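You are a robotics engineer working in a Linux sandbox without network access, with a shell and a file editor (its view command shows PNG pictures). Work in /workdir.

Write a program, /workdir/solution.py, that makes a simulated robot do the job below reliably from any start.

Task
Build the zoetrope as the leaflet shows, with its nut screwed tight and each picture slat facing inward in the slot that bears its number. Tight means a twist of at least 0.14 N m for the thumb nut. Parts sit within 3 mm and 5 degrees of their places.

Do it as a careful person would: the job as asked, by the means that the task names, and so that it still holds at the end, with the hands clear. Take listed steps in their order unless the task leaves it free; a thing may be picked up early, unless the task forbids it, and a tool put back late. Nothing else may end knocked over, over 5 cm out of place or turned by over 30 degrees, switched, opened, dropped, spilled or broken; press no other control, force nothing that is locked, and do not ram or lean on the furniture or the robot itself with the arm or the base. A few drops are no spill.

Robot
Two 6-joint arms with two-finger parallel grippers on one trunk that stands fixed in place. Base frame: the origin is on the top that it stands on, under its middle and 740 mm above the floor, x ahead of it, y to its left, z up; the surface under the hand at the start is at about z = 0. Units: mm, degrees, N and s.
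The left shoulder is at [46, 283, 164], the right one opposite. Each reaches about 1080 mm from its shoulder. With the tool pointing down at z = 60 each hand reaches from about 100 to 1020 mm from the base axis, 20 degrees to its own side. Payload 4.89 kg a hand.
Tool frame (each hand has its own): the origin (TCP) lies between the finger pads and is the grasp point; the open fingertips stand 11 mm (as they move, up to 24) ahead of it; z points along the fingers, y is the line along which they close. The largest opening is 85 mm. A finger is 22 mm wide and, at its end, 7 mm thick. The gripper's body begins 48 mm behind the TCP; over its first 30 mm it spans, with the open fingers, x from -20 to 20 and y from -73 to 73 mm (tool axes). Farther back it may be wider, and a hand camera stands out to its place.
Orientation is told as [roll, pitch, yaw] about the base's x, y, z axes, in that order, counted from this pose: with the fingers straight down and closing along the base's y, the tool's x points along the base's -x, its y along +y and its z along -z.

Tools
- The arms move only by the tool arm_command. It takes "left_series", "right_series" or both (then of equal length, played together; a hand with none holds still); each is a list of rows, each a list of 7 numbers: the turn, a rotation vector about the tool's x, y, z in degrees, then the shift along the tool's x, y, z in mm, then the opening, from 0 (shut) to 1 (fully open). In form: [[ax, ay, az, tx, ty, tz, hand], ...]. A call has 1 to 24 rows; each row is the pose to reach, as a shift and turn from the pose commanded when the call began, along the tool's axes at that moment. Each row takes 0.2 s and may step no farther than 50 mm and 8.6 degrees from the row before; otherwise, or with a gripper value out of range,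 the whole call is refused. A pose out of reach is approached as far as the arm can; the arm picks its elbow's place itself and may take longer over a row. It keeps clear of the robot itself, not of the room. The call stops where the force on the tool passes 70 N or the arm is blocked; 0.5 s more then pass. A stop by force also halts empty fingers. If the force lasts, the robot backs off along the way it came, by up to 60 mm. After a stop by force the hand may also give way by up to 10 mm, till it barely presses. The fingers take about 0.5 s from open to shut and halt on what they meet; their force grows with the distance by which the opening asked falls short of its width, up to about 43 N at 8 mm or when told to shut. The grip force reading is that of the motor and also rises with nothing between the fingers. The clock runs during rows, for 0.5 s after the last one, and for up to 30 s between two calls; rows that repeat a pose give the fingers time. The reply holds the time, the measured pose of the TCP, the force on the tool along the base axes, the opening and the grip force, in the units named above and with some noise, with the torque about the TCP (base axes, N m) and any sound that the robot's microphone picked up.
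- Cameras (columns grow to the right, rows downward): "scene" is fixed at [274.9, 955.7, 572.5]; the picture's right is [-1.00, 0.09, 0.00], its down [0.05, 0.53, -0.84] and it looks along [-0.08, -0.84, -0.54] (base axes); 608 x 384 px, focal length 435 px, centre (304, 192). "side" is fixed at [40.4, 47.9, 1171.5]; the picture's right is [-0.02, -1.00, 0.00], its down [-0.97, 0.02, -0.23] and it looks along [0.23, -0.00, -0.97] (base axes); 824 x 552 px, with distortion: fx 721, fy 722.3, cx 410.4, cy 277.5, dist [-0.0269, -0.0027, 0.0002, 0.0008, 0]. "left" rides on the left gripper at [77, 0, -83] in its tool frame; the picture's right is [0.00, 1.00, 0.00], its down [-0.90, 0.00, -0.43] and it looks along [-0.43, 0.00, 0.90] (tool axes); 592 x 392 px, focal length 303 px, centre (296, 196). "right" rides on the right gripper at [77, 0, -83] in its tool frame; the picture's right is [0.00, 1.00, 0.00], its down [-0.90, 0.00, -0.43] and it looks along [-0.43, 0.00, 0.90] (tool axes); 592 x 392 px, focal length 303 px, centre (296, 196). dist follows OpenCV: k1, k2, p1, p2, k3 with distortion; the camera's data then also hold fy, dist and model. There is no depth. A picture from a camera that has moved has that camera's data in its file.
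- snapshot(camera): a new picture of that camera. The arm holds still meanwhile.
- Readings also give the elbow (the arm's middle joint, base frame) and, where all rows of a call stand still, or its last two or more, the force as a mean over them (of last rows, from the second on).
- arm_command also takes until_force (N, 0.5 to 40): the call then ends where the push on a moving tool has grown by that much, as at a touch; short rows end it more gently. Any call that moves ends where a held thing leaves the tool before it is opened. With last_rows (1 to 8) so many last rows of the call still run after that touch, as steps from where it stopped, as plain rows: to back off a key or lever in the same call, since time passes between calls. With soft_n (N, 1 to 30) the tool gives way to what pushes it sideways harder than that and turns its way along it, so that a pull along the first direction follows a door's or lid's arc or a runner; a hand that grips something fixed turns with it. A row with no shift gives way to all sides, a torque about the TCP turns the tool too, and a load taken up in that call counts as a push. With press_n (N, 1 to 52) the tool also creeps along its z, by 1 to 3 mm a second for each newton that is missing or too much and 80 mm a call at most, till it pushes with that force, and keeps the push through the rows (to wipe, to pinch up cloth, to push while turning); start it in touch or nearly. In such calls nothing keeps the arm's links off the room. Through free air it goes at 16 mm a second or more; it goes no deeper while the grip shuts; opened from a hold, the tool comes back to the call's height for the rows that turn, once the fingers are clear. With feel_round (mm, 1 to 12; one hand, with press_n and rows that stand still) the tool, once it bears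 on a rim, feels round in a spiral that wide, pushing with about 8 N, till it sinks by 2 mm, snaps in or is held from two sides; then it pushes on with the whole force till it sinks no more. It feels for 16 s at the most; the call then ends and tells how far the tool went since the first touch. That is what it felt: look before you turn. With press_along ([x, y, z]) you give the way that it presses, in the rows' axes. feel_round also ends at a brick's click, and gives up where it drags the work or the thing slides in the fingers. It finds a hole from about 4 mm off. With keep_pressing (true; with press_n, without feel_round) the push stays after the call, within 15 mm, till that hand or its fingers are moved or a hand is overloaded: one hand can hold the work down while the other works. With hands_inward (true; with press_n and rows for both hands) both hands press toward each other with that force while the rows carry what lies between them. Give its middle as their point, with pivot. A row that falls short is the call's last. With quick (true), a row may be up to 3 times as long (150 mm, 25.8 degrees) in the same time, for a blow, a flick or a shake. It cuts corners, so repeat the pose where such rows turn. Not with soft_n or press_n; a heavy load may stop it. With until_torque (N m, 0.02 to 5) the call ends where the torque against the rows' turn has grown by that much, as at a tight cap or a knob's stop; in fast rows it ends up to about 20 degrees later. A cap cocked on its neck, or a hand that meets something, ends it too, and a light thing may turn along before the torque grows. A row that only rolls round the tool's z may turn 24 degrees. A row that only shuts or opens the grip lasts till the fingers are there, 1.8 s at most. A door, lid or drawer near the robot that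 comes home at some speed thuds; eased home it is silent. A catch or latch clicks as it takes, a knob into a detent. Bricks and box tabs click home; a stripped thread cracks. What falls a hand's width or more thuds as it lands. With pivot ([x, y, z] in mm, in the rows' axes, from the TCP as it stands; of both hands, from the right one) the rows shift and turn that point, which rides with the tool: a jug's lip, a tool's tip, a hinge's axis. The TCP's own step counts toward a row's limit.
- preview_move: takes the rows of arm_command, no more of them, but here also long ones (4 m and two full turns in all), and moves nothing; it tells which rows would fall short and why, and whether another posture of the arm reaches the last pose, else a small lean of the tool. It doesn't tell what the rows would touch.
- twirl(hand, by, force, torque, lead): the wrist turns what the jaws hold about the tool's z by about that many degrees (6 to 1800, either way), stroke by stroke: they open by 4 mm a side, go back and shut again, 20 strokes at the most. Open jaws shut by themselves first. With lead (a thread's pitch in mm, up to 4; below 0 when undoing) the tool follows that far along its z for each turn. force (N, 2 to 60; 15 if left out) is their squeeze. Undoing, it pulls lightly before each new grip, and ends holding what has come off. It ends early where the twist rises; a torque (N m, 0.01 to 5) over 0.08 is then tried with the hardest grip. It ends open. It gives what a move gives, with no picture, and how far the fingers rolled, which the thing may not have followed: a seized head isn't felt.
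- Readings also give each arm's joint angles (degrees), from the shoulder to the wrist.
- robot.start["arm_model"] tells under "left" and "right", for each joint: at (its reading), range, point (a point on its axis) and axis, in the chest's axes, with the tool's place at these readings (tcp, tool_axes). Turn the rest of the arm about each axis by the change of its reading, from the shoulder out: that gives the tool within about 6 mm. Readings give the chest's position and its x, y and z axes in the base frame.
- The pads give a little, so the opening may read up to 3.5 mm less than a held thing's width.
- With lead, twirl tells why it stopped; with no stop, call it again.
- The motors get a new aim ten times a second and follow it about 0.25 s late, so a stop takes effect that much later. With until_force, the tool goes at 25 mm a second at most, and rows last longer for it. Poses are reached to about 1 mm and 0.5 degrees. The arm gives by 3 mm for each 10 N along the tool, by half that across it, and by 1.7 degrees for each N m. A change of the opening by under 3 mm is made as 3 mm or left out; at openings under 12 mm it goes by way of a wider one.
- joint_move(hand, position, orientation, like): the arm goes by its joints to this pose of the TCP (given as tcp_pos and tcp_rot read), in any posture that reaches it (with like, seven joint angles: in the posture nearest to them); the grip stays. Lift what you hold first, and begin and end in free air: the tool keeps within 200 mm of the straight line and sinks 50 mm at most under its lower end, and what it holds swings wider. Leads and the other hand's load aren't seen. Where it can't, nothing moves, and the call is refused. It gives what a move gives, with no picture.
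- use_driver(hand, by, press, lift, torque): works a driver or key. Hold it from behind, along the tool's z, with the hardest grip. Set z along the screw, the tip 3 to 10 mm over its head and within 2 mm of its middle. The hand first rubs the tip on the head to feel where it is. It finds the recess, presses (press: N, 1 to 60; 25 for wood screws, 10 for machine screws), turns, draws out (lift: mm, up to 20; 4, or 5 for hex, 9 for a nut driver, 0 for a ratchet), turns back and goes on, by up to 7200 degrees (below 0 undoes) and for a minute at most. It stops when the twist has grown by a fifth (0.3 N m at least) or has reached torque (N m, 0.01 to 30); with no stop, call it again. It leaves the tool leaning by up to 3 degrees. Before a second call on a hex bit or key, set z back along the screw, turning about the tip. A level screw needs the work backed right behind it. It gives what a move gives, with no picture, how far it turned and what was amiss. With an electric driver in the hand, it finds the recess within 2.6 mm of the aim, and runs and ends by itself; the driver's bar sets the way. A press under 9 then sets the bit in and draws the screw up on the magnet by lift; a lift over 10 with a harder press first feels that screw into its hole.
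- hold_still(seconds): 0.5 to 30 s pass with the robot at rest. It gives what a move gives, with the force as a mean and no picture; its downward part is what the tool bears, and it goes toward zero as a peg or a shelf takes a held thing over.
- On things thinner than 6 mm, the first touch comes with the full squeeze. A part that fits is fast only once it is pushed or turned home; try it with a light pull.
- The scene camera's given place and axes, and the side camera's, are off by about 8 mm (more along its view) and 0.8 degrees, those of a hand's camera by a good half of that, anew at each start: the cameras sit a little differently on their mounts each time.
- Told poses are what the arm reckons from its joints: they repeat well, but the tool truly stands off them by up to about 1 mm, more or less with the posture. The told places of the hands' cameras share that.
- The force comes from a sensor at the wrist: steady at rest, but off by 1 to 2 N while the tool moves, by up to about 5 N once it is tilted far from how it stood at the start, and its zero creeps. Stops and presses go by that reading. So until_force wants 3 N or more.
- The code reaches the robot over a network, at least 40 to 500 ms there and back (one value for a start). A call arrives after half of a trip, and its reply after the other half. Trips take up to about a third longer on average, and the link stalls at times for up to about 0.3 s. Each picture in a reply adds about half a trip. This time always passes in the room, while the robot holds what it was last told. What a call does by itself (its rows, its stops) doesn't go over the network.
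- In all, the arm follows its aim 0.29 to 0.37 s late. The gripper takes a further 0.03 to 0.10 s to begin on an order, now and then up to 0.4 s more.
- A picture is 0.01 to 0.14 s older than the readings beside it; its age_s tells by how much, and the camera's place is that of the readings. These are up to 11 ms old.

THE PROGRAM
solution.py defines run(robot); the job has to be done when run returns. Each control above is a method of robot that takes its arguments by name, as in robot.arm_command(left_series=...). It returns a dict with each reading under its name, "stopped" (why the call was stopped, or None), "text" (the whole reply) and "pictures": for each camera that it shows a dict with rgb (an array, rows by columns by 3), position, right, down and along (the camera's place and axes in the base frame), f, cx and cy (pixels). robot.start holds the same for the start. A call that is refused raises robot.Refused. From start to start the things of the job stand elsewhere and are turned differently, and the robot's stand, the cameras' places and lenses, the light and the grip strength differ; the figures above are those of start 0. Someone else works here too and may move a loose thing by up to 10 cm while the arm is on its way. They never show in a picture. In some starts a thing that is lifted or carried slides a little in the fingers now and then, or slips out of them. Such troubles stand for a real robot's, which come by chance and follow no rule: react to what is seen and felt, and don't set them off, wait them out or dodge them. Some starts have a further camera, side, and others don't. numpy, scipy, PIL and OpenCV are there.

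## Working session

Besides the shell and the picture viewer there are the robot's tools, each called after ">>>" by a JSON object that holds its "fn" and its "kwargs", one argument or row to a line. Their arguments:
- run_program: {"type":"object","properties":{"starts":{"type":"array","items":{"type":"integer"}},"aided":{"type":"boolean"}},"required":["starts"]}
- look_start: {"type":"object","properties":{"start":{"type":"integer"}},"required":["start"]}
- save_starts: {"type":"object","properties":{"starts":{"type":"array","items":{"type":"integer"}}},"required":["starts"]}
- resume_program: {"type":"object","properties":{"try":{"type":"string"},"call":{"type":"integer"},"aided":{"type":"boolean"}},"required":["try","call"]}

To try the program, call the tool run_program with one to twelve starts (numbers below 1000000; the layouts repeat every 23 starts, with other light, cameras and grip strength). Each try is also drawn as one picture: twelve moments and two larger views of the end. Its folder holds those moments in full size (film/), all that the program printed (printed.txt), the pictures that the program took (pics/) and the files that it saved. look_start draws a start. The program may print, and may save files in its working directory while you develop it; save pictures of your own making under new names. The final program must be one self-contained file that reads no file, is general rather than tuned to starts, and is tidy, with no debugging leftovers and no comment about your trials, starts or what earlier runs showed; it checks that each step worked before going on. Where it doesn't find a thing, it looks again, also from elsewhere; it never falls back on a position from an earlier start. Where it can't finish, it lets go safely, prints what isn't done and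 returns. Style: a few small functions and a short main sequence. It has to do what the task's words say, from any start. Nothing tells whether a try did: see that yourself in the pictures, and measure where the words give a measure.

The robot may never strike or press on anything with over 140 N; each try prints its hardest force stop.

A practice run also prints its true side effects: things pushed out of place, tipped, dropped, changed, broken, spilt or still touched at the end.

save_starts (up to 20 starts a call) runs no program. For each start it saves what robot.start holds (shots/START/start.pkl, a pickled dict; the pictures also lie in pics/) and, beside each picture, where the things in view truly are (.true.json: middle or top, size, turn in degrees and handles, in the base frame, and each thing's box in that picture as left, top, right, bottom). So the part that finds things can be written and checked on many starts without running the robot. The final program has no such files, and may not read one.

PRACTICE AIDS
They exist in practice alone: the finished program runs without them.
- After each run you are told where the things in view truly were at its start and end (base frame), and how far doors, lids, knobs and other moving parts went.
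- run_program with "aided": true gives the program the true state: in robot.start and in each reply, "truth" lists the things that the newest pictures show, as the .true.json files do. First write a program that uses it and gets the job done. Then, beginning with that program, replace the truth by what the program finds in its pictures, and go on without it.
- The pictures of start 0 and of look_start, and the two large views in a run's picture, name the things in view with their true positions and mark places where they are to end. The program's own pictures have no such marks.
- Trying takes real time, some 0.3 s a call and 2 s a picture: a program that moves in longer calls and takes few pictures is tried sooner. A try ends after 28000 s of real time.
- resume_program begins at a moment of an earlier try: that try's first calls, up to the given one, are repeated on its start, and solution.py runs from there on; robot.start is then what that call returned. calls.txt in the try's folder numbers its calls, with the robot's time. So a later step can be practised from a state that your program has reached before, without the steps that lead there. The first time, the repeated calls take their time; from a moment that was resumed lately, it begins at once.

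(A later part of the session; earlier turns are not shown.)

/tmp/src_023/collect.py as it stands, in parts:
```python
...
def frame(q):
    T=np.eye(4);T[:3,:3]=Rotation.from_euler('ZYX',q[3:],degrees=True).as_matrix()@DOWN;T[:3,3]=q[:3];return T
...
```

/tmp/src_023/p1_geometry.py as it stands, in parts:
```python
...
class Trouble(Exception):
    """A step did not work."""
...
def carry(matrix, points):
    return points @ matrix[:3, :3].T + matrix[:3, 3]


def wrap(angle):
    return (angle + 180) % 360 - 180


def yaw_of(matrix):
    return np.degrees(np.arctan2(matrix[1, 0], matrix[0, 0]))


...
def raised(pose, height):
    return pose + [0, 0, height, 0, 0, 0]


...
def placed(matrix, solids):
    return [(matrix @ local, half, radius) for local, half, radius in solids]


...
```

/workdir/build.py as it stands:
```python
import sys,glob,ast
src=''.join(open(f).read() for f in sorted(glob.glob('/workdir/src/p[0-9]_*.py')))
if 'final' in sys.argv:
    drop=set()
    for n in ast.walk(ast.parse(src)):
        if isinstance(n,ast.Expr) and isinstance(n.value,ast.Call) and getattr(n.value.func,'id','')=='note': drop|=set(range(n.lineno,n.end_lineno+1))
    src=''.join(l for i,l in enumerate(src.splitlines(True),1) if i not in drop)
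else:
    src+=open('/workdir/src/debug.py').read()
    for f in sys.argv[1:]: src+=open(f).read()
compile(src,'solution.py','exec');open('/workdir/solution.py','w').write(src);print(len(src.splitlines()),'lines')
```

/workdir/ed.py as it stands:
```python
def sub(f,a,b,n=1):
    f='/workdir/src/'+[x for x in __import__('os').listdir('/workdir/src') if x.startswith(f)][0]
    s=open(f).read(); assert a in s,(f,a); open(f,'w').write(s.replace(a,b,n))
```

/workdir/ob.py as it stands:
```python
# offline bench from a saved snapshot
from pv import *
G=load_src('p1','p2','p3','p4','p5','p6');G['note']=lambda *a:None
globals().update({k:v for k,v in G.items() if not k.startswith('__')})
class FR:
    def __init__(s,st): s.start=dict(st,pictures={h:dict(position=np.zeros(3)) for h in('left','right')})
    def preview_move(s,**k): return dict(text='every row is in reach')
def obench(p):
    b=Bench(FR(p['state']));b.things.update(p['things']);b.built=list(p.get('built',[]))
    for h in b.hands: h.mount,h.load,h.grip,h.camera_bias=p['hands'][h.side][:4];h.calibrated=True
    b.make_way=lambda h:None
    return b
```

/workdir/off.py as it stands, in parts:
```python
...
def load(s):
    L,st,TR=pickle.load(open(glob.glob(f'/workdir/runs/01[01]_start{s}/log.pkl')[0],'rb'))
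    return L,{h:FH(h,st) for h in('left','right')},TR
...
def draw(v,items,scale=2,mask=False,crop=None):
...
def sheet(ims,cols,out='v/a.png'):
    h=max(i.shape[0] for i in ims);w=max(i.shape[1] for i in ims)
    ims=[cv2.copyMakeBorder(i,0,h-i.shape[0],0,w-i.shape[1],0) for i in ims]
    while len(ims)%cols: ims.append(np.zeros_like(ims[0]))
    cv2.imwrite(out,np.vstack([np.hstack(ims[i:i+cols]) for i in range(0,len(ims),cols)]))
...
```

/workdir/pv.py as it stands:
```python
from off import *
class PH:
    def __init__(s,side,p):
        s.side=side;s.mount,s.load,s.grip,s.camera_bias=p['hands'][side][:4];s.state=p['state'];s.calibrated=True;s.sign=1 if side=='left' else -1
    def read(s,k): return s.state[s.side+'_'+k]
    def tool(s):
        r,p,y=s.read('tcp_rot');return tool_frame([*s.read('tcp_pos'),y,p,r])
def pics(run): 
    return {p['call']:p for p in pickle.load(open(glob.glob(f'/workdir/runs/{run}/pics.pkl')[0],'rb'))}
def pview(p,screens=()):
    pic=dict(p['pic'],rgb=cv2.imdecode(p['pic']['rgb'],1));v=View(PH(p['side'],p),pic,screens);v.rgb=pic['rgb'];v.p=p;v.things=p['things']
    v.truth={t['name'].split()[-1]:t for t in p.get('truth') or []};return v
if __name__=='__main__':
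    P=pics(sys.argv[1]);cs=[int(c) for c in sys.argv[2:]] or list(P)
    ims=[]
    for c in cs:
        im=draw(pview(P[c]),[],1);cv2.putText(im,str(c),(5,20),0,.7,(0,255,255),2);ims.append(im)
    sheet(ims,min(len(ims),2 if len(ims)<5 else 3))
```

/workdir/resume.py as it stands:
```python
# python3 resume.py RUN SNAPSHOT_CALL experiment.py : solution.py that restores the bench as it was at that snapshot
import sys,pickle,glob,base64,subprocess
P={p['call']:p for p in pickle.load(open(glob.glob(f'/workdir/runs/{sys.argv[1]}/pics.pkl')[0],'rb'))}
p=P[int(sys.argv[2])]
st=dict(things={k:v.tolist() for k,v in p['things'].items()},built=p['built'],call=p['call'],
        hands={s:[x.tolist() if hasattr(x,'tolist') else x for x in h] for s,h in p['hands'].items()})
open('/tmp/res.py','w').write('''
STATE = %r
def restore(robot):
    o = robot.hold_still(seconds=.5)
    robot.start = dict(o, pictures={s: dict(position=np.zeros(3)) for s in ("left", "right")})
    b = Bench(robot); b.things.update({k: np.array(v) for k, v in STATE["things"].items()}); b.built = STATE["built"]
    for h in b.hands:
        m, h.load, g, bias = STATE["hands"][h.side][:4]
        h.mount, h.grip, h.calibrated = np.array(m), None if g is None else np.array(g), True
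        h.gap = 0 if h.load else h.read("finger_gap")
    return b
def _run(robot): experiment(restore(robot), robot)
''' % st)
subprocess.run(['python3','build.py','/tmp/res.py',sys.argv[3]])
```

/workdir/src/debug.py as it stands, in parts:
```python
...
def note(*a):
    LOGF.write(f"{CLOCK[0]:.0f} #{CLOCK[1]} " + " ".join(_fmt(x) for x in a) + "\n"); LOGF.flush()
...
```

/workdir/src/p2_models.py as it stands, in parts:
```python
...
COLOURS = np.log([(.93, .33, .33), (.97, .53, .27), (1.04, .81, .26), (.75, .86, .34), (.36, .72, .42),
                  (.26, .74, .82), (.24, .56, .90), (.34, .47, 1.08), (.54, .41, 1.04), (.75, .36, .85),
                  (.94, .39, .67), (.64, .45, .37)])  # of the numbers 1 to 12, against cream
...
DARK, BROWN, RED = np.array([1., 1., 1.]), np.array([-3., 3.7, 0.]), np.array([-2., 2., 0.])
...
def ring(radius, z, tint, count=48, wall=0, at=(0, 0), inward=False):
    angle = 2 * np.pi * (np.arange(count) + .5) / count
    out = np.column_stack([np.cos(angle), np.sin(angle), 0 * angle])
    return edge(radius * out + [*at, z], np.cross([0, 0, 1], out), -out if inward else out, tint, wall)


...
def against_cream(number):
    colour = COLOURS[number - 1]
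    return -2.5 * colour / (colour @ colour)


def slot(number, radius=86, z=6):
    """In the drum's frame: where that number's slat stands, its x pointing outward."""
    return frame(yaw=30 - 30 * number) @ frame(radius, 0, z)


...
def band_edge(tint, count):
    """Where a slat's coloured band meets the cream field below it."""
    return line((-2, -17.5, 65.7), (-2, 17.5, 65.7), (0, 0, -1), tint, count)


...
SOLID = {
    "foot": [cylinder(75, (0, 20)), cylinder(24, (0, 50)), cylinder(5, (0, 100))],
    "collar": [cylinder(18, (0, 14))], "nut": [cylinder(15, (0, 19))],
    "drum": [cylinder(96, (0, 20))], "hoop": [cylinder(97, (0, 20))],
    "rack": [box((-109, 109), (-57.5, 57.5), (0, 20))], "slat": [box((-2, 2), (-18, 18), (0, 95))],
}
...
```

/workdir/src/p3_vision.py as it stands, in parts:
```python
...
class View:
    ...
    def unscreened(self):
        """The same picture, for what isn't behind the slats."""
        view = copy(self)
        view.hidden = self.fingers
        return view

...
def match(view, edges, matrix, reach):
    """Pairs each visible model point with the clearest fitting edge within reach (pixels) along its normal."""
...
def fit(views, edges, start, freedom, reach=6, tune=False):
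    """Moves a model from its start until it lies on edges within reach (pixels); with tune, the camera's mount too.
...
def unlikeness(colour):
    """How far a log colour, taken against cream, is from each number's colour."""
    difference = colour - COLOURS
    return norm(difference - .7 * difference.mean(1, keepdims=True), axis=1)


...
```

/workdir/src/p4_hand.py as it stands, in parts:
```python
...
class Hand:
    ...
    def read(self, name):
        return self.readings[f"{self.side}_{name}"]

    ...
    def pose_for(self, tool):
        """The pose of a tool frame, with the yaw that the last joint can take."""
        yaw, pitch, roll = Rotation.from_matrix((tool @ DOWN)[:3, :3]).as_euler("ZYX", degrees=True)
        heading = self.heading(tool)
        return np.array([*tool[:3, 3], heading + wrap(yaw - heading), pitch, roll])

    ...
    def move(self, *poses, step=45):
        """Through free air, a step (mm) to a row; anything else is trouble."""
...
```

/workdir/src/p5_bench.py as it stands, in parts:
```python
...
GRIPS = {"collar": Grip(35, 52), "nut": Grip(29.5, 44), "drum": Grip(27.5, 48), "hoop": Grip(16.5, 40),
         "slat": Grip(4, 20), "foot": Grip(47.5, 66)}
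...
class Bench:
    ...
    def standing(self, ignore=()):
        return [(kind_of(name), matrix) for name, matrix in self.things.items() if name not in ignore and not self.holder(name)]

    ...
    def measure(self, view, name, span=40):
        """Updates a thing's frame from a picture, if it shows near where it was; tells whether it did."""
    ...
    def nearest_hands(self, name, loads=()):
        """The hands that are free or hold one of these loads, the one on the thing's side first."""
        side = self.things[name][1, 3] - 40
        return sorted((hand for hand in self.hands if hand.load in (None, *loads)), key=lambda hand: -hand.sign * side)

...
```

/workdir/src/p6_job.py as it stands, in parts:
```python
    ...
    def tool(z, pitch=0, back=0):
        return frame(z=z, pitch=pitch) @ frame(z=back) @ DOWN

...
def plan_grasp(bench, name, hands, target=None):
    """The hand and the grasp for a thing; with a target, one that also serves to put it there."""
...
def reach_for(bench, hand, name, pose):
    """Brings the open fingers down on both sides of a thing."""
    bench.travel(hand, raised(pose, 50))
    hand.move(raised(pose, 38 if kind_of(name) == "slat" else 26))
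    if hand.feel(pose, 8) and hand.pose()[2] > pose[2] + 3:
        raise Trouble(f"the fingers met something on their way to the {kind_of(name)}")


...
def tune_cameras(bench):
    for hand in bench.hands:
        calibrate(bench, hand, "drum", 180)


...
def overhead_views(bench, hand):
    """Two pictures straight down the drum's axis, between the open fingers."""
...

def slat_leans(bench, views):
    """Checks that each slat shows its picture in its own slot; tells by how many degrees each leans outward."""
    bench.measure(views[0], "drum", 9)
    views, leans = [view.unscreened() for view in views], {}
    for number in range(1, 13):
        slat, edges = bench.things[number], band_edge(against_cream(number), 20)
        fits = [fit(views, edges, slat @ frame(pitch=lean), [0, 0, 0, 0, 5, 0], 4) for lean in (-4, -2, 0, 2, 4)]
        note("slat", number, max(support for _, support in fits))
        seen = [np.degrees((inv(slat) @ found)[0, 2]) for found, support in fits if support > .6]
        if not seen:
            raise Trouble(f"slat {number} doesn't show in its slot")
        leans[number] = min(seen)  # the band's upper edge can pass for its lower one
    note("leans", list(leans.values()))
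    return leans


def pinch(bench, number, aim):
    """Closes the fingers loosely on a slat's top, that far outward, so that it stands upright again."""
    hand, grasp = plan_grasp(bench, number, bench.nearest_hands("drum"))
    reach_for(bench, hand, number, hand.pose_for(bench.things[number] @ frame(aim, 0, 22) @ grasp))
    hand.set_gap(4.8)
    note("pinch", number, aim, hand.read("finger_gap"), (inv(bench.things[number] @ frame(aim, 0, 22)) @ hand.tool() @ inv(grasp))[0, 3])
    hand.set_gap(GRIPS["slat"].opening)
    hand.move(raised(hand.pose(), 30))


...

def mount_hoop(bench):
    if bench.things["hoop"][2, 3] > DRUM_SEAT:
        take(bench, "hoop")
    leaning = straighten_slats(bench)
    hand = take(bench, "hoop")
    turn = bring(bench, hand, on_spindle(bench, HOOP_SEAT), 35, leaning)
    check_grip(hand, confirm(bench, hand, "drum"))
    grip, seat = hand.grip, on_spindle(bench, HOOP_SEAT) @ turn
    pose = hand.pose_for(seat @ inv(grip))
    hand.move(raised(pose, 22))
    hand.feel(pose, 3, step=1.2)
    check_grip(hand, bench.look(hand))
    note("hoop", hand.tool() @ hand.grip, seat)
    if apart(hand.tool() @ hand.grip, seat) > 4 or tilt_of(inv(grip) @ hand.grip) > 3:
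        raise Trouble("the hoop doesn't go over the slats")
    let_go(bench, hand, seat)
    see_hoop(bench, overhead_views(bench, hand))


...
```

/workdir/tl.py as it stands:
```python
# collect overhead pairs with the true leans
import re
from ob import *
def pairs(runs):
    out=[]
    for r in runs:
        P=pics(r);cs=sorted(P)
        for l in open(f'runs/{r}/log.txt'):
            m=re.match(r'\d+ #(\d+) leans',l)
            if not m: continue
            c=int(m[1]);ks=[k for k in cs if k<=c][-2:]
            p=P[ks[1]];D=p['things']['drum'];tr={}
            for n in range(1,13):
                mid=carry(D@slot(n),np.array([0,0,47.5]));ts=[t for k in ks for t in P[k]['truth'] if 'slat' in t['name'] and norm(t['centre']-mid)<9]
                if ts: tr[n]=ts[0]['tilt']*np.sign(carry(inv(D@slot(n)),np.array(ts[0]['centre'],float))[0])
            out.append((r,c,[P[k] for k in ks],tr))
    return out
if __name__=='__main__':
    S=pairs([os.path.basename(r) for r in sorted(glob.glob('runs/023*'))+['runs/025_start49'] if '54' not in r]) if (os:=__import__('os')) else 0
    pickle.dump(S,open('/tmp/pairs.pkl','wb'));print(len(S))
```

```bash
cd /workdir; export OMP_NUM_THREADS=1; cat > /tmp/c.py <<'E'
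import sys; sys.path.insert(0,'/workdir')
from ob import *
ims=[]
for r,c,n in [('026_start73',392,4),('026_start77',784,1)]:
    P=pics(r);ks=[k for k in sorted(P) if k<=c][-2:]
    for k in ks:
        v=pview(P[k]);D=P[k]['things']['drum']
        ims.append(draw(v,[(band_edge(DARK,20),D@slot(m)) for m in range(1,13)],1.5,mask=True))
sheet(ims,2)
E
python3 /tmp/c.py
```

```text
(no output)
```

View /workdir/v/a.png

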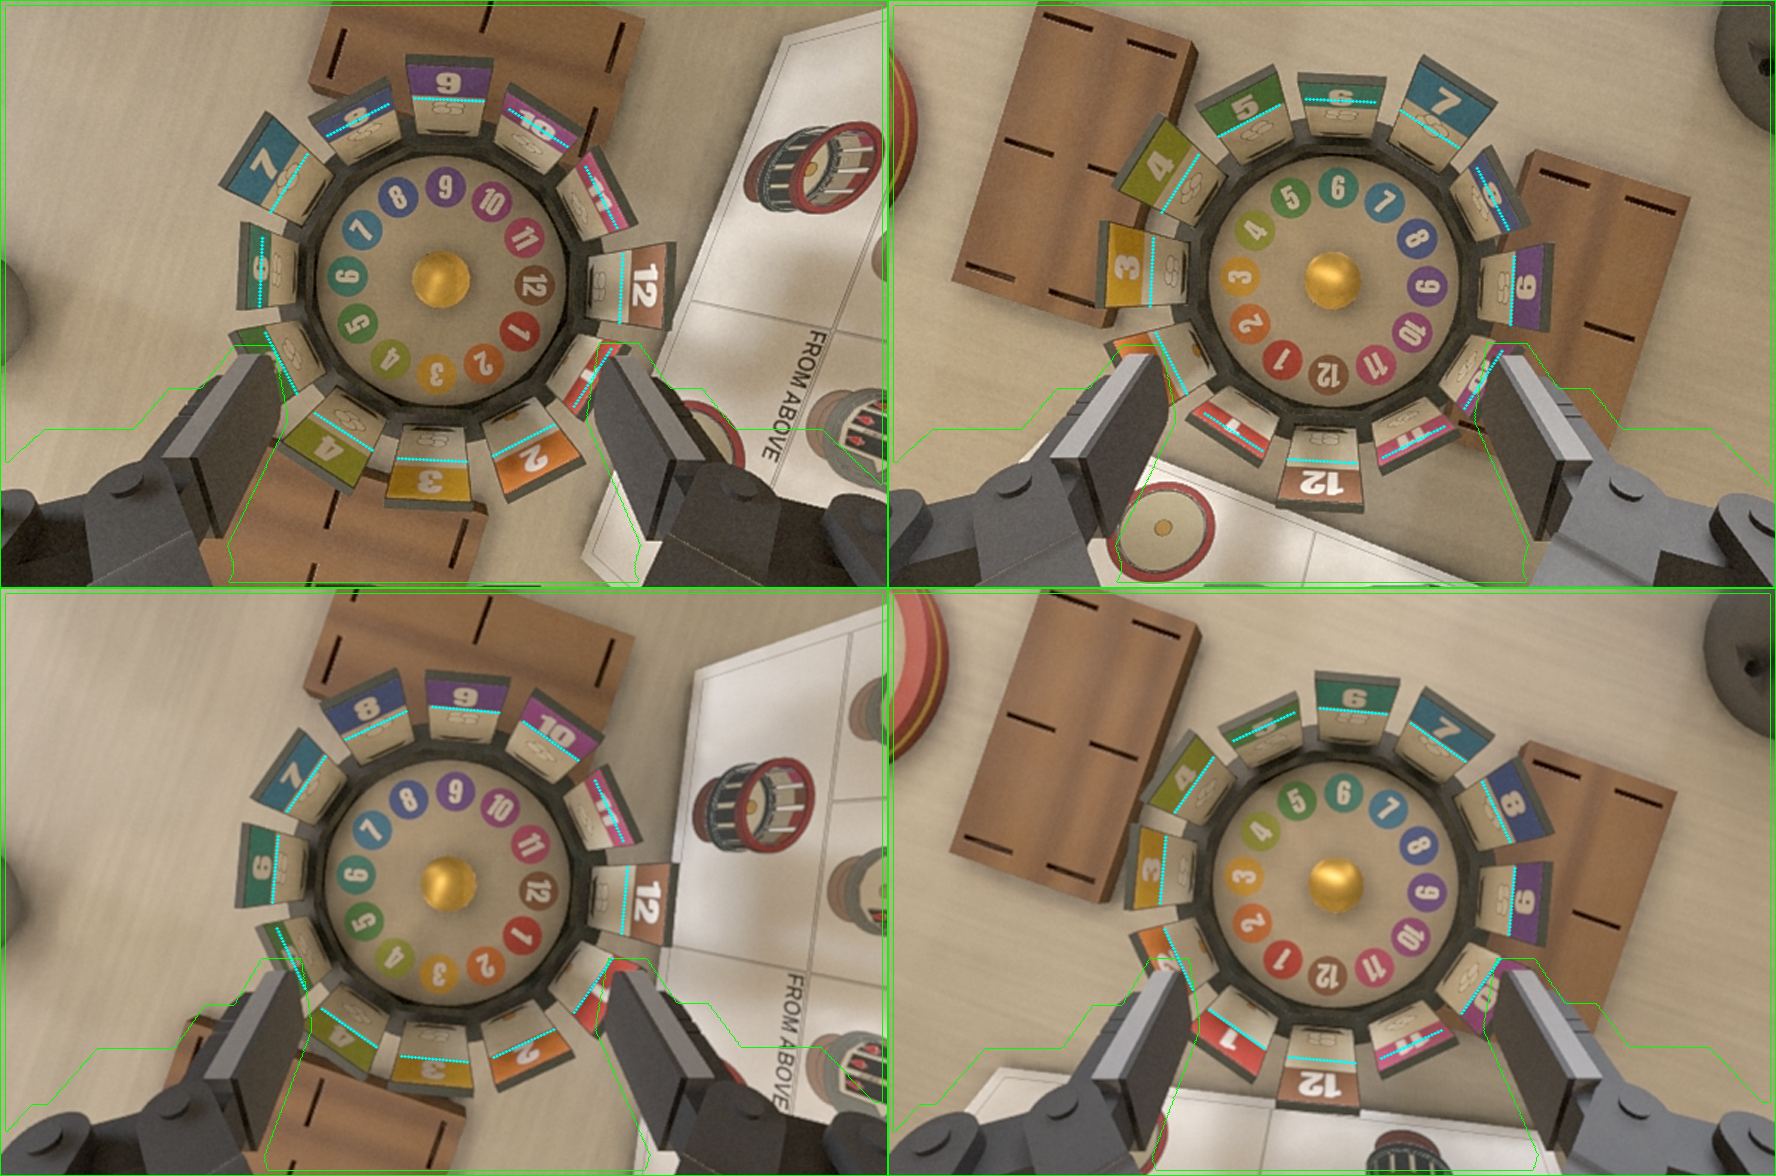

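```bash
cd /workdir; export OMP_NUM_THREADS=1; python3 - <<'E'
f='/workdir/src/p6_job.py';s=open(f).read()
i=s.index('def slat_leans');j=s.index('def pinch')
s=s[:i]+'''def slat_lean(view, slat, number):
    """By how many degrees a slat leans outward, or None if its picture doesn't show in its slot."""
    edges = band_edge(against_cream(number), 20)
    fits = [fit([view], edges, slat @ frame(pitch=lean), [0, 0, 0, 0, 5, 0], 4) for lean in (-4, -2, 0, 2, 4)]
    leans = [np.degrees((inv(slat) @ found)[0, 2]) for found, support in fits if support > .7]
    return min(leans, default=None)  # the band's upper edge can pass for its lower one


def slat_leans(bench, views):
    seen = {number: [] for number in range(1, 13)}
    for view in views:
        bench.measure(view, "drum", 9)
        for number in seen:
            seen[number] += {slat_lean(view.unscreened(), bench.things[number], number)} - {None}
    note("seen", list(seen.values()))
    for number in seen:
        if not seen[number]:
            raise Trouble(f"slat {number} doesn't show in its slot")
    note("leans", [np.mean(leans) for leans in seen.values()])
    return {number: np.mean(leans) for number, leans in seen.items()}


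'''+s[j:]
open(f,'w').write(s)
s=open('tl.py').read()
s=s.replace("glob.glob('runs/023*'))+['runs/025_start49'] if '54' not in r]","glob.glob('runs/026*'))]").replace("m=re.match(r'\\d+ #(\\d+) leans',l)","m=re.match(r'\\d+ #(\\d+) slat 1 ',l)")
open('tl.py','w').write(s)
E
python3 tl.py; cat > /tmp/b.py <<'E'
import sys; sys.path.insert(0,'/workdir')
from ob import *
S=pickle.load(open('/tmp/pairs.pkl','rb'));E=[];T=[];N=[]
for r,c,ps,tr in S:
    b=obench(ps[1]);vs=[pview(p,[placed(b.things[n],SOLID['slat'])[0] for n in range(1,13)]) for p in ps];seen=[]
    G['note']=lambda *a: seen.extend(a[1]) if a[0]=='seen' else None
    try: L=slat_leans(b,vs)
    except Trouble as e: print(r,c,e);continue
    for n,t in tr.items():
        E.append(abs(L[n])-abs(t) if abs(t)<2 else L[n]-t*.85);N.append(len(seen[n-1]))
        if abs(E[-1])>1.1: print(r,c,n,np.round(seen[n-1],2),t)
print(len(E),np.percentile(np.abs(E),[50,90,99,100]),np.bincount(N))
E
python3 /tmp/b.py
```

```text
135
026_start73 544 2 [ 3.63 -3.74] -5.0
026_start73 591 8 [1.83 1.97] -2.0
026_start73 623 2 [3.57 4.21] -5.0
026_start73 818 1 [0.38 0.31] -5.0
026_start73 818 2 [0.41 0.34] -5.0
026_start73 818 5 [-4.1  -4.05] 0.0
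026_start73 818 6 [-4.01 -3.95] -2.0
026_start73 818 7 [-0.16 -0.13] 3.0
026_start73 818 9 [2.81 2.72] 5.0
026_start73 818 11 [4.22 4.1 ] -0.0
026_start73 1024 2 [-1.12 -1.16] -0.0
026_start73 1024 3 [-0.13 -0.08] 2.0
026_start73 1024 4 [-0.23 -0.15] -2.0
026_start73 1024 5 [1.58 1.68] 0.0
026_start77 483 2 [ 4.65 -3.79] -5.0
026_start77 491 2 [4.67] -5.0
026_start77 551 12 [-3.92  4.54] -5.0
026_start77 592 12 [-3.97  4.65] -5.0
026_start77 736 slat 6 doesn't show in its slot
026_start79 398 3 [ 4.36 -3.83] -5.0
026_start79 739 2 [ 4.53 -3.93] -5.0
1608 [0.2  0.46 1.62 8.92] [   0   13 1595]
```

```bash
cd /workdir; export OMP_NUM_THREADS=1; cat > /tmp/b.py <<'E'
import sys; sys.path.insert(0,'/workdir')
from ob import *
S=pickle.load(open('/tmp/pairs.pkl','rb'));D=[]
for r,c,ps,tr in S:
    if (r,c) in (('026_start73',818),('026_start73',1024)): continue
    b=obench(ps[1])
    for p in ps:
        v=pview(p,[placed(b.things[n],SOLID['slat'])[0] for n in range(1,13)]);b.measure(v,'drum',9)
        D.append((r,c,v.unscreened(),dict(b.things),tr))
def chroma(n):
    c=COLOURS[n-1]-COLOURS[n-1].mean();return -1.5*c/(c@c)
for name,tint in (('old',against_cream),('chroma',chroma),('mix',lambda n:(chroma(n)*1.5+against_cream(n))/2)):
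    SU=[];bad=0;FS=[];NN=[]
    for r,c,v,th,tr in D[::2]+D[1::6]:
        for n,t in tr.items():
            e=band_edge(tint(n),20);slat=th[n]
            fs=[fit([v],e,slat@frame(pitch=l),[0,0,0,0,5,0],4) for l in (-4,-2,0,2,4)]
            L=np.array([(np.degrees((inv(slat)@f)[0,2]),s) for f,s in fs]);ok=abs(abs(L[:,0])-abs(t)*.85)<1.2 if abs(t)<2 else abs(L[:,0]-t*.85)<1.2
            SU.append(L[ok,1].max(initial=0));FS.append(L[~ok,1].max(initial=0));NN.append(n)
    SU,FS,NN=map(np.array,(SU,FS,NN))
    print(name,len(SU),'true',np.percentile(SU,[0,.5,1,2,5,10]),'false',np.percentile(FS,[90,95,99,99.5,100]),'wrong',((FS>=SU)&(FS>.5)).sum(),np.bincount(NN[SU<.7]))
E
time python3 /tmp/b.py
```

```text
old 2136 true [0.15 0.7  0.75 0.8  0.85 0.95] false [0.4 0.8 1.  1.  1. ] wrong 98 [0 0 2 0 0 0 0 0 1 0 1]
chroma 2136 true [0.   0.5  0.55 0.55 0.7  0.7 ] false [0.35 0.5  0.68 0.72 0.95] wrong 53 [ 0  0 16  0  0  0  7  2  1  0 27  0 46]
mix 2136 true [0.   0.7  0.7  0.75 0.8  0.85] false [0.4  0.55 0.71 0.77 1.  ] wrong 7 [0 0 2 0 0 0 0 0 1 0 1 0 4]
real	1m34.479s
user	1m31.806s
sys	0m1.350s
```

```bash
cd /workdir; export OMP_NUM_THREADS=1; cat > /tmp/c.py <<'E'
import sys,re; sys.path.insert(0,'/workdir')
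from ob import *
M=[]
def nd(view, drum):
    cream = view.colour(carry(drum, ring(36, 6, DARK)[:, :3]))
    discs = [view.colour(carry(drum @ slot(n, 57.25), ring(10, 0, DARK, 16)[:, :3])) for n in range(1, 13)]
    costs = np.zeros(12)
    for k, colour in enumerate(discs):
        if colour is not None and cream is not None:
            costs += np.roll(np.minimum(unlikeness(colour - cream), .6), -k)
    return costs,sum(d is not None for d in discs),cream is not None
for f in sorted(glob.glob('runs/026*')):
    r=f[5:];P=pics(r);good=None
    for l in open(f+'/log.txt'):
        m=re.match(r'\d+ #(\d+) measure drum \w+ <\[(.*?)\]> support ([\d.]+)',l)
        if not m or int(m[1]) not in P: continue
        p=P[int(m[1])]
        if 'nut' not in p['built']: continue
        D=frame(*map(float,m[2].split()));ty=[t for t in p['truth'] if 'drum' in t['name']]
        if good is None: good=yaw_of(D)
        k=round(wrap(good-yaw_of(D))/30);D=D@frame(yaw=30*k)
        b=obench(p);v=pview(p,[placed(mm,SOLID[kd])[0] for kd,mm in b.standing() if kd=='slat'])
        c,n,cr=nd(v,D);M.append((np.delete(c,0).min()-c[0],n,float(m[3])))
        if M[-1][0]<.3: print(r,m[1],k,round(M[-1][0],2),n,cr,m[3],p['hands'][p['side']][1],len(p['built']))
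M=np.array(M);print(len(M),np.percentile(M,[0,1,5,25,50],axis=0))
E
python3 /tmp/c.py | tail -40
```

```text
026_start73 805 2 -0.23 11 True 0.57 hoop 16
026_start73 1006 2 0.09 9 True 0.59 hoop 16
413 [[-0.23  9.    0.57]
 [ 1.93 10.    0.66]
 [ 2.66 11.    0.88]
 [ 3.11 12.    0.96]
 [ 3.38 12.    0.99]]
```

```bash
cd /workdir; export OMP_NUM_THREADS=1; python3 - <<'E'
from ed import sub
f='/workdir/src/p6_job.py';s=open(f).read()
i=s.index('def slat_lean(');j=s.index('def pinch')
s=s[:i]+'''def seen_leans(view, slat, number):
    """The leans (degrees outward) at which the slat's band has an edge in the picture."""
    edges = band_edge(against_cream(number), 20)
    fits = [fit([view], edges, slat @ frame(pitch=lean), [0, 0, 0, 0, 5, 0], 4) for lean in (-4, -2, 0, 2, 4)]
    return [np.degrees((inv(slat) @ found)[0, 2]) for found, support in fits if support > .6]


def slat_leans(bench, views):
    """Checks that each slat shows its picture in its own slot; tells by how many degrees each leans outward."""
    seen = {number: [] for number in range(1, 13)}
    for view in views:
        bench.measure(view, "drum", 9)
        for number in seen:
            seen[number] += seen_leans(view.unscreened(), bench.things[number], number)
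    for number in seen:
        if not seen[number]:
            raise Trouble(f"slat {number} doesn't show in its slot")
    note("leans", [min(leans) for leans in seen.values()])
    return {number: min(leans) for number, leans in seen.items()}  # any greater one is the band's upper edge


'''+s[j:]
open(f,'w').write(s)
sub('p3','''    costs = np.zeros(12)
    for k, colour in enumerate(discs):''','''    costs = np.r_[0, np.full(11, .6)]  # on scant evidence the numbering stays
    for k, colour in enumerate(discs):''')
E
cat > /tmp/exp.py <<'E'
def push(bench, number, side, short, step):
    hand, grasp = plan_grasp(bench, number, [bench.left])
    def pose(x): return hand.pose_for(bench.things[number] @ frame(side * x, 0, 22) @ grasp)
    hand.gap = 30
    reach_for(bench, hand, number, pose(0))
    half = hand.read("finger_gap") / 2 - 2
    hand.move(pose(9 - half))
    hand.move(*[pose(short - half)] * 3, step=step)
    at = side * (inv(bench.things[number] @ frame(0, 0, 22)) @ hand.tool() @ inv(grasp))[0, 3] + half
    hand.move(pose(4 - half), raised(pose(4 - half), 30))
    return at
def experiment(bench, robot):
    rng = np.random.default_rng(1)
    tune_cameras(bench) if 0 else None
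    leans = slat_leans(bench, overhead_views(bench, bench.left))
    for r in range(7):
        done = []
        for n, lean in leans.items():
            if abs(lean) > 1.2:
                short, step = rng.choice([-1, 0, 1, 2]), rng.choice([.6, 1.5])
                done.append((n, lean, short, step, push(bench, n, np.sign(lean), short, step)))
            else:
                push(bench, n, rng.choice([-1, 1]), -6, 3)
        leans = slat_leans(bench, overhead_views(bench, bench.left))
        for d in done: note("RES", *d, leans[d[0]])
E
python3 resume.py 026_start73 400 /tmp/exp.py
```

```text
1279 lines
```

>>> {"fn": "resume_program", "kwargs": {
  "try": "026_start73",
  "call": 400,
  "aided": true
}}

```text
start 73: the program ran to its end; ended at 1755 s after 637 calls; force stops 0; side effects: none; picture: runs/027_start73/film.png
truly, at the start (base frame, mm): zoetrope foot middle [342.0, 132.0, 50.0], turned -81.0 degrees; steel collar middle [164.0, 91.0, 7.0], turned -91.0 degrees; slotted drum middle [258.0, 490.0, 13.0], turned -96.0 degrees; picture slat middle [315.0, -46.0, 53.0], turned -90.0 degrees; picture slat middle [220.0, 266.0, 53.0], turned -90.0 degrees; picture slat middle [410.0, 266.0, 53.0], turned -90.0 degrees; picture slat middle [220.0, -46.0, 53.0], turned -90.0 degrees; picture slat middle [315.0, 266.0, 53.0], turned -90.0 degrees; picture slat middle [410.0, -46.0, 53.0], turned -90.0 degrees; picture slat middle [220.0, 330.0, 53.0], turned -90.0 degrees; picture slat middle [315.0, -110.0, 53.0], turned -90.0 degrees; picture slat middle [410.0, -110.0, 53.0], turned -90.0 degrees; picture slat middle [315.0, 330.0, 53.0], turned -90.0 degrees; picture slat middle [220.0, -110.0, 53.0], turned -90.0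 degrees; picture slat middle [410.0, 330.0, 53.0], turned -90.0 degrees; red hoop middle [353.0, -303.0, 10.0], turned -102.0 degrees
truly, at the end (base frame, mm): zoetrope foot middle [342.0, 131.0, 50.0], turned -81.0 degrees; steel collar middle [342.0, 132.0, 57.0], turned -91.0 degrees; slotted drum middle [341.0, 131.0, 77.0], turned -105.0 degrees; picture slat middle [421.0, 109.0, 117.0], turned -105.0 degrees; picture slat middle [404.0, 68.0, 117.0], turned -135.0 degrees; picture slat middle [363.0, 49.0, 118.0], turned -165.0 degrees; picture slat middle [319.0, 48.0, 118.0], turned 165.0 degrees; picture slat middle [280.0, 71.0, 118.0], turned 135.0 degrees; picture slat middle [256.0, 109.0, 118.0], turned 104.0 degrees; picture slat middle [259.0, 154.0, 118.0], turned 75.0 degrees; picture slat middle [280.0, 193.0, 118.0], turned 45.0 degrees; picture slat middle [319.0, 217.0, 117.0], turned 15.0 degrees; picture slat middle [364.0, 214.0, 118.0], turned -15.0 degrees; picture slat middle [401.0, 189.0, 117.0], turned -45.0 degrees; picture slat middle [425.0, 153.0, 118.0], turned -75.0 degrees; red hoop middle [353.0, -303.0, 10.0], turned -102.0 degrees
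```

```bash
cd /workdir; R=$(ls -d runs/* | tail -1); echo $R; grep -E " RES " $R/log.txt | awk '{s=($5>0)?1:-1; printf "at %5.2f step %s n %2d from %5.2f to(rel) %5.2f\n",$8,$7,$4,$5,$9*s}' | sort -k2,2n
```

```text
runs/027_start73
at -1.90 step 1.50 n  4 from  4.09 to(rel) -0.32
at -1.70 step 0.60 n  5 from  4.01 to(rel) -0.17
at -1.51 step 0.60 n 10 from -4.18 to(rel) -1.36
at -1.14 step 0.60 n 11 from -3.98 to(rel) -4.13
at -1.14 step 1.50 n 11 from  4.13 to(rel) -4.00
at -1.11 step 0.60 n  4 from  3.98 to(rel) -4.07
at -1.09 step 0.60 n  8 from -4.01 to(rel) -4.20
at -0.93 step 1.50 n  1 from  4.23 to(rel) -3.79
at -0.92 step 0.60 n  3 from  4.17 to(rel) -1.48
at -0.86 step 0.60 n  3 from  4.25 to(rel) -4.02
at -0.69 step 0.60 n  1 from  4.16 to(rel)  4.14
at -0.63 step 0.60 n  7 from  4.15 to(rel) -0.12
at -0.47 step 0.60 n  8 from -3.97 to(rel) -1.36
at -0.38 step 0.60 n  4 from -4.01 to(rel) -4.09
at -0.28 step 1.50 n  3 from -4.02 to(rel) -0.28
at -0.21 step 0.60 n  9 from  4.10 to(rel)  4.12
at -0.12 step 0.60 n  8 from  4.20 to(rel) -3.97
at -0.10 step 1.50 n  5 from  2.73 to(rel)  4.07
at  0.04 step 0.60 n  3 from -3.95 to(rel) -0.42
at  0.05 step 0.60 n  9 from  4.12 to(rel) -0.20
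at  0.08 step 1.50 n 10 from -4.04 to(rel)  0.76
at  0.12 step 1.50 n  6 from  1.41 to(rel)  4.11
at  0.20 step 1.50 n 11 from -4.00 to(rel)  0.14
at  0.24 step 0.60 n  2 from  2.88 to(rel) -0.21
at  0.35 step 0.60 n 12 from  3.99 to(rel)  2.58
at  0.42 step 1.50 n  1 from -3.81 to(rel) -1.54
at  0.42 step 1.50 n  6 from -3.90 to(rel)  0.20
at  0.43 step 1.50 n  8 from  4.16 to(rel) -0.14
at  0.50 step 0.60 n  6 from -3.93 to(rel) -1.41
at  0.69 step 0.60 n  8 from -3.99 to(rel) -4.16
at  0.69 step 1.50 n  1 from  4.14 to(rel) -0.03
at  0.84 step 1.50 n  7 from  4.09 to(rel)  4.14
at  0.85 step 1.50 n  4 from -4.07 to(rel) -0.25
at  0.89 step 0.60 n  9 from -3.89 to(rel)  0.13
at  0.93 step 1.50 n 12 from  4.09 to(rel)  0.12
at  1.05 step 1.50 n  7 from  4.14 to(rel)  0.56
at  1.22 step 0.60 n 10 from -4.13 to(rel) -0.57
at  1.30 step 1.50 n  5 from  4.02 to(rel)  2.73
at  1.32 step 1.50 n 10 from -4.17 to(rel)  4.13
at  1.35 step 1.50 n  7 from -3.93 to(rel)  0.50
at  1.38 step 0.60 n  3 from -3.87 to(rel)  3.95
at  1.42 step 1.50 n  2 from  4.12 to(rel) -1.30
at  1.43 step 1.50 n 11 from -3.91 to(rel)  3.92
at  1.45 step 1.50 n 12 from  4.04 to(rel)  0.42
at  1.52 step 0.60 n  1 from -3.79 to(rel)  3.94
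at  1.55 step 1.50 n  5 from  4.07 to(rel)  0.33
at  1.57 step 0.60 n  6 from -3.97 to(rel)  3.93
at  1.66 step 1.50 n  2 from -1.33 to(rel) -4.02
at  1.67 step 1.50 n  5 from  4.14 to(rel)  4.02
at  1.68 step 0.60 n 10 from  1.36 to(rel) -4.12
at  1.70 step 0.60 n 10 from -4.12 to(rel)  4.04
at  1.77 step 1.50 n 11 from -3.95 to(rel)  3.91
at  1.79 step 0.60 n  9 from  4.11 to(rel)  4.10
at  1.80 step 1.50 n  1 from  1.54 to(rel)  4.16
at  1.80 step 1.50 n  6 from  4.11 to(rel)  4.06
at  1.82 step 1.50 n  7 from -3.91 to(rel)  3.93
at  1.87 step 1.50 n  6 from  4.06 to(rel)  2.46
at  1.95 step 0.60 n  8 from -3.94 to(rel)  3.99
at  2.06 step 0.60 n  2 from -1.30 to(rel)  1.33
at  2.16 step 1.50 n 12 from  2.58 to(rel)  4.04
at  2.29 step 0.60 n  2 from  4.08 to(rel)  2.88
at  2.35 step 1.50 n  2 from  4.20 to(rel)  4.08
at  2.50 step 1.50 n  4 from  4.13 to(rel)  3.98
at  2.54 step 0.60 n 11 from -3.92 to(rel)  4.04
at  2.61 step 1.50 n  4 from -4.10 to(rel)  4.01
at  2.74 step 1.50 n 12 from  4.04 to(rel)  1.14
```

```bash
cd /workdir; export OMP_NUM_THREADS=1; python3 - <<'E'
f='/workdir/src/p6_job.py';s=open(f).read()
i=s.index('def pinch');j=s.index('def mount_hoop')
s=s[:i]+'''def push_upright(bench, number, side):
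    """Eases a slat's top back with one finger's pad; side is 1 if it leans outward and -1 if inward."""
    hand, grasp = plan_grasp(bench, number, bench.nearest_hands("drum"))
    hand.gap = 30
    top = bench.things[number] @ frame(z=22)
    reach_for(bench, hand, number, hand.pose_for(top @ grasp))
    play = (hand.read("finger_gap") - GRIPS["slat"].width) / 2
    near, upright, clear = (hand.pose_for(top @ frame(side * (room - play)) @ grasp) for room in (9, .3, 4))
    hand.move(near)
    hand.move(upright, upright, upright, step=1.5)
    note("push", number, side, side * (inv(top) @ hand.tool() @ inv(grasp))[0, 3] + play, hand.side)
    hand.move(clear, raised(clear, 30))


def straighten_slats(bench):
    """A slat can tip in the play of its slot, and then stands in the hoop's way. Returns those that still lean."""
    for done in range(12):
        leans = slat_leans(bench, overhead_views(bench, bench.nearest_hands("drum")[0]))
        leaning = [number for number, lean in leans.items() if not -1.8 < lean < 1.1]
        if max(leans.values()) < 1.1 and len(leaning) <= done // 2 or done == 11:
            return leaning
        for number in leaning:
            push_upright(bench, number, np.sign(leans[number]))


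'''+s[j:]
open(f,'w').write(s)
E
python3 build.py
```

```text
1244 lines
```

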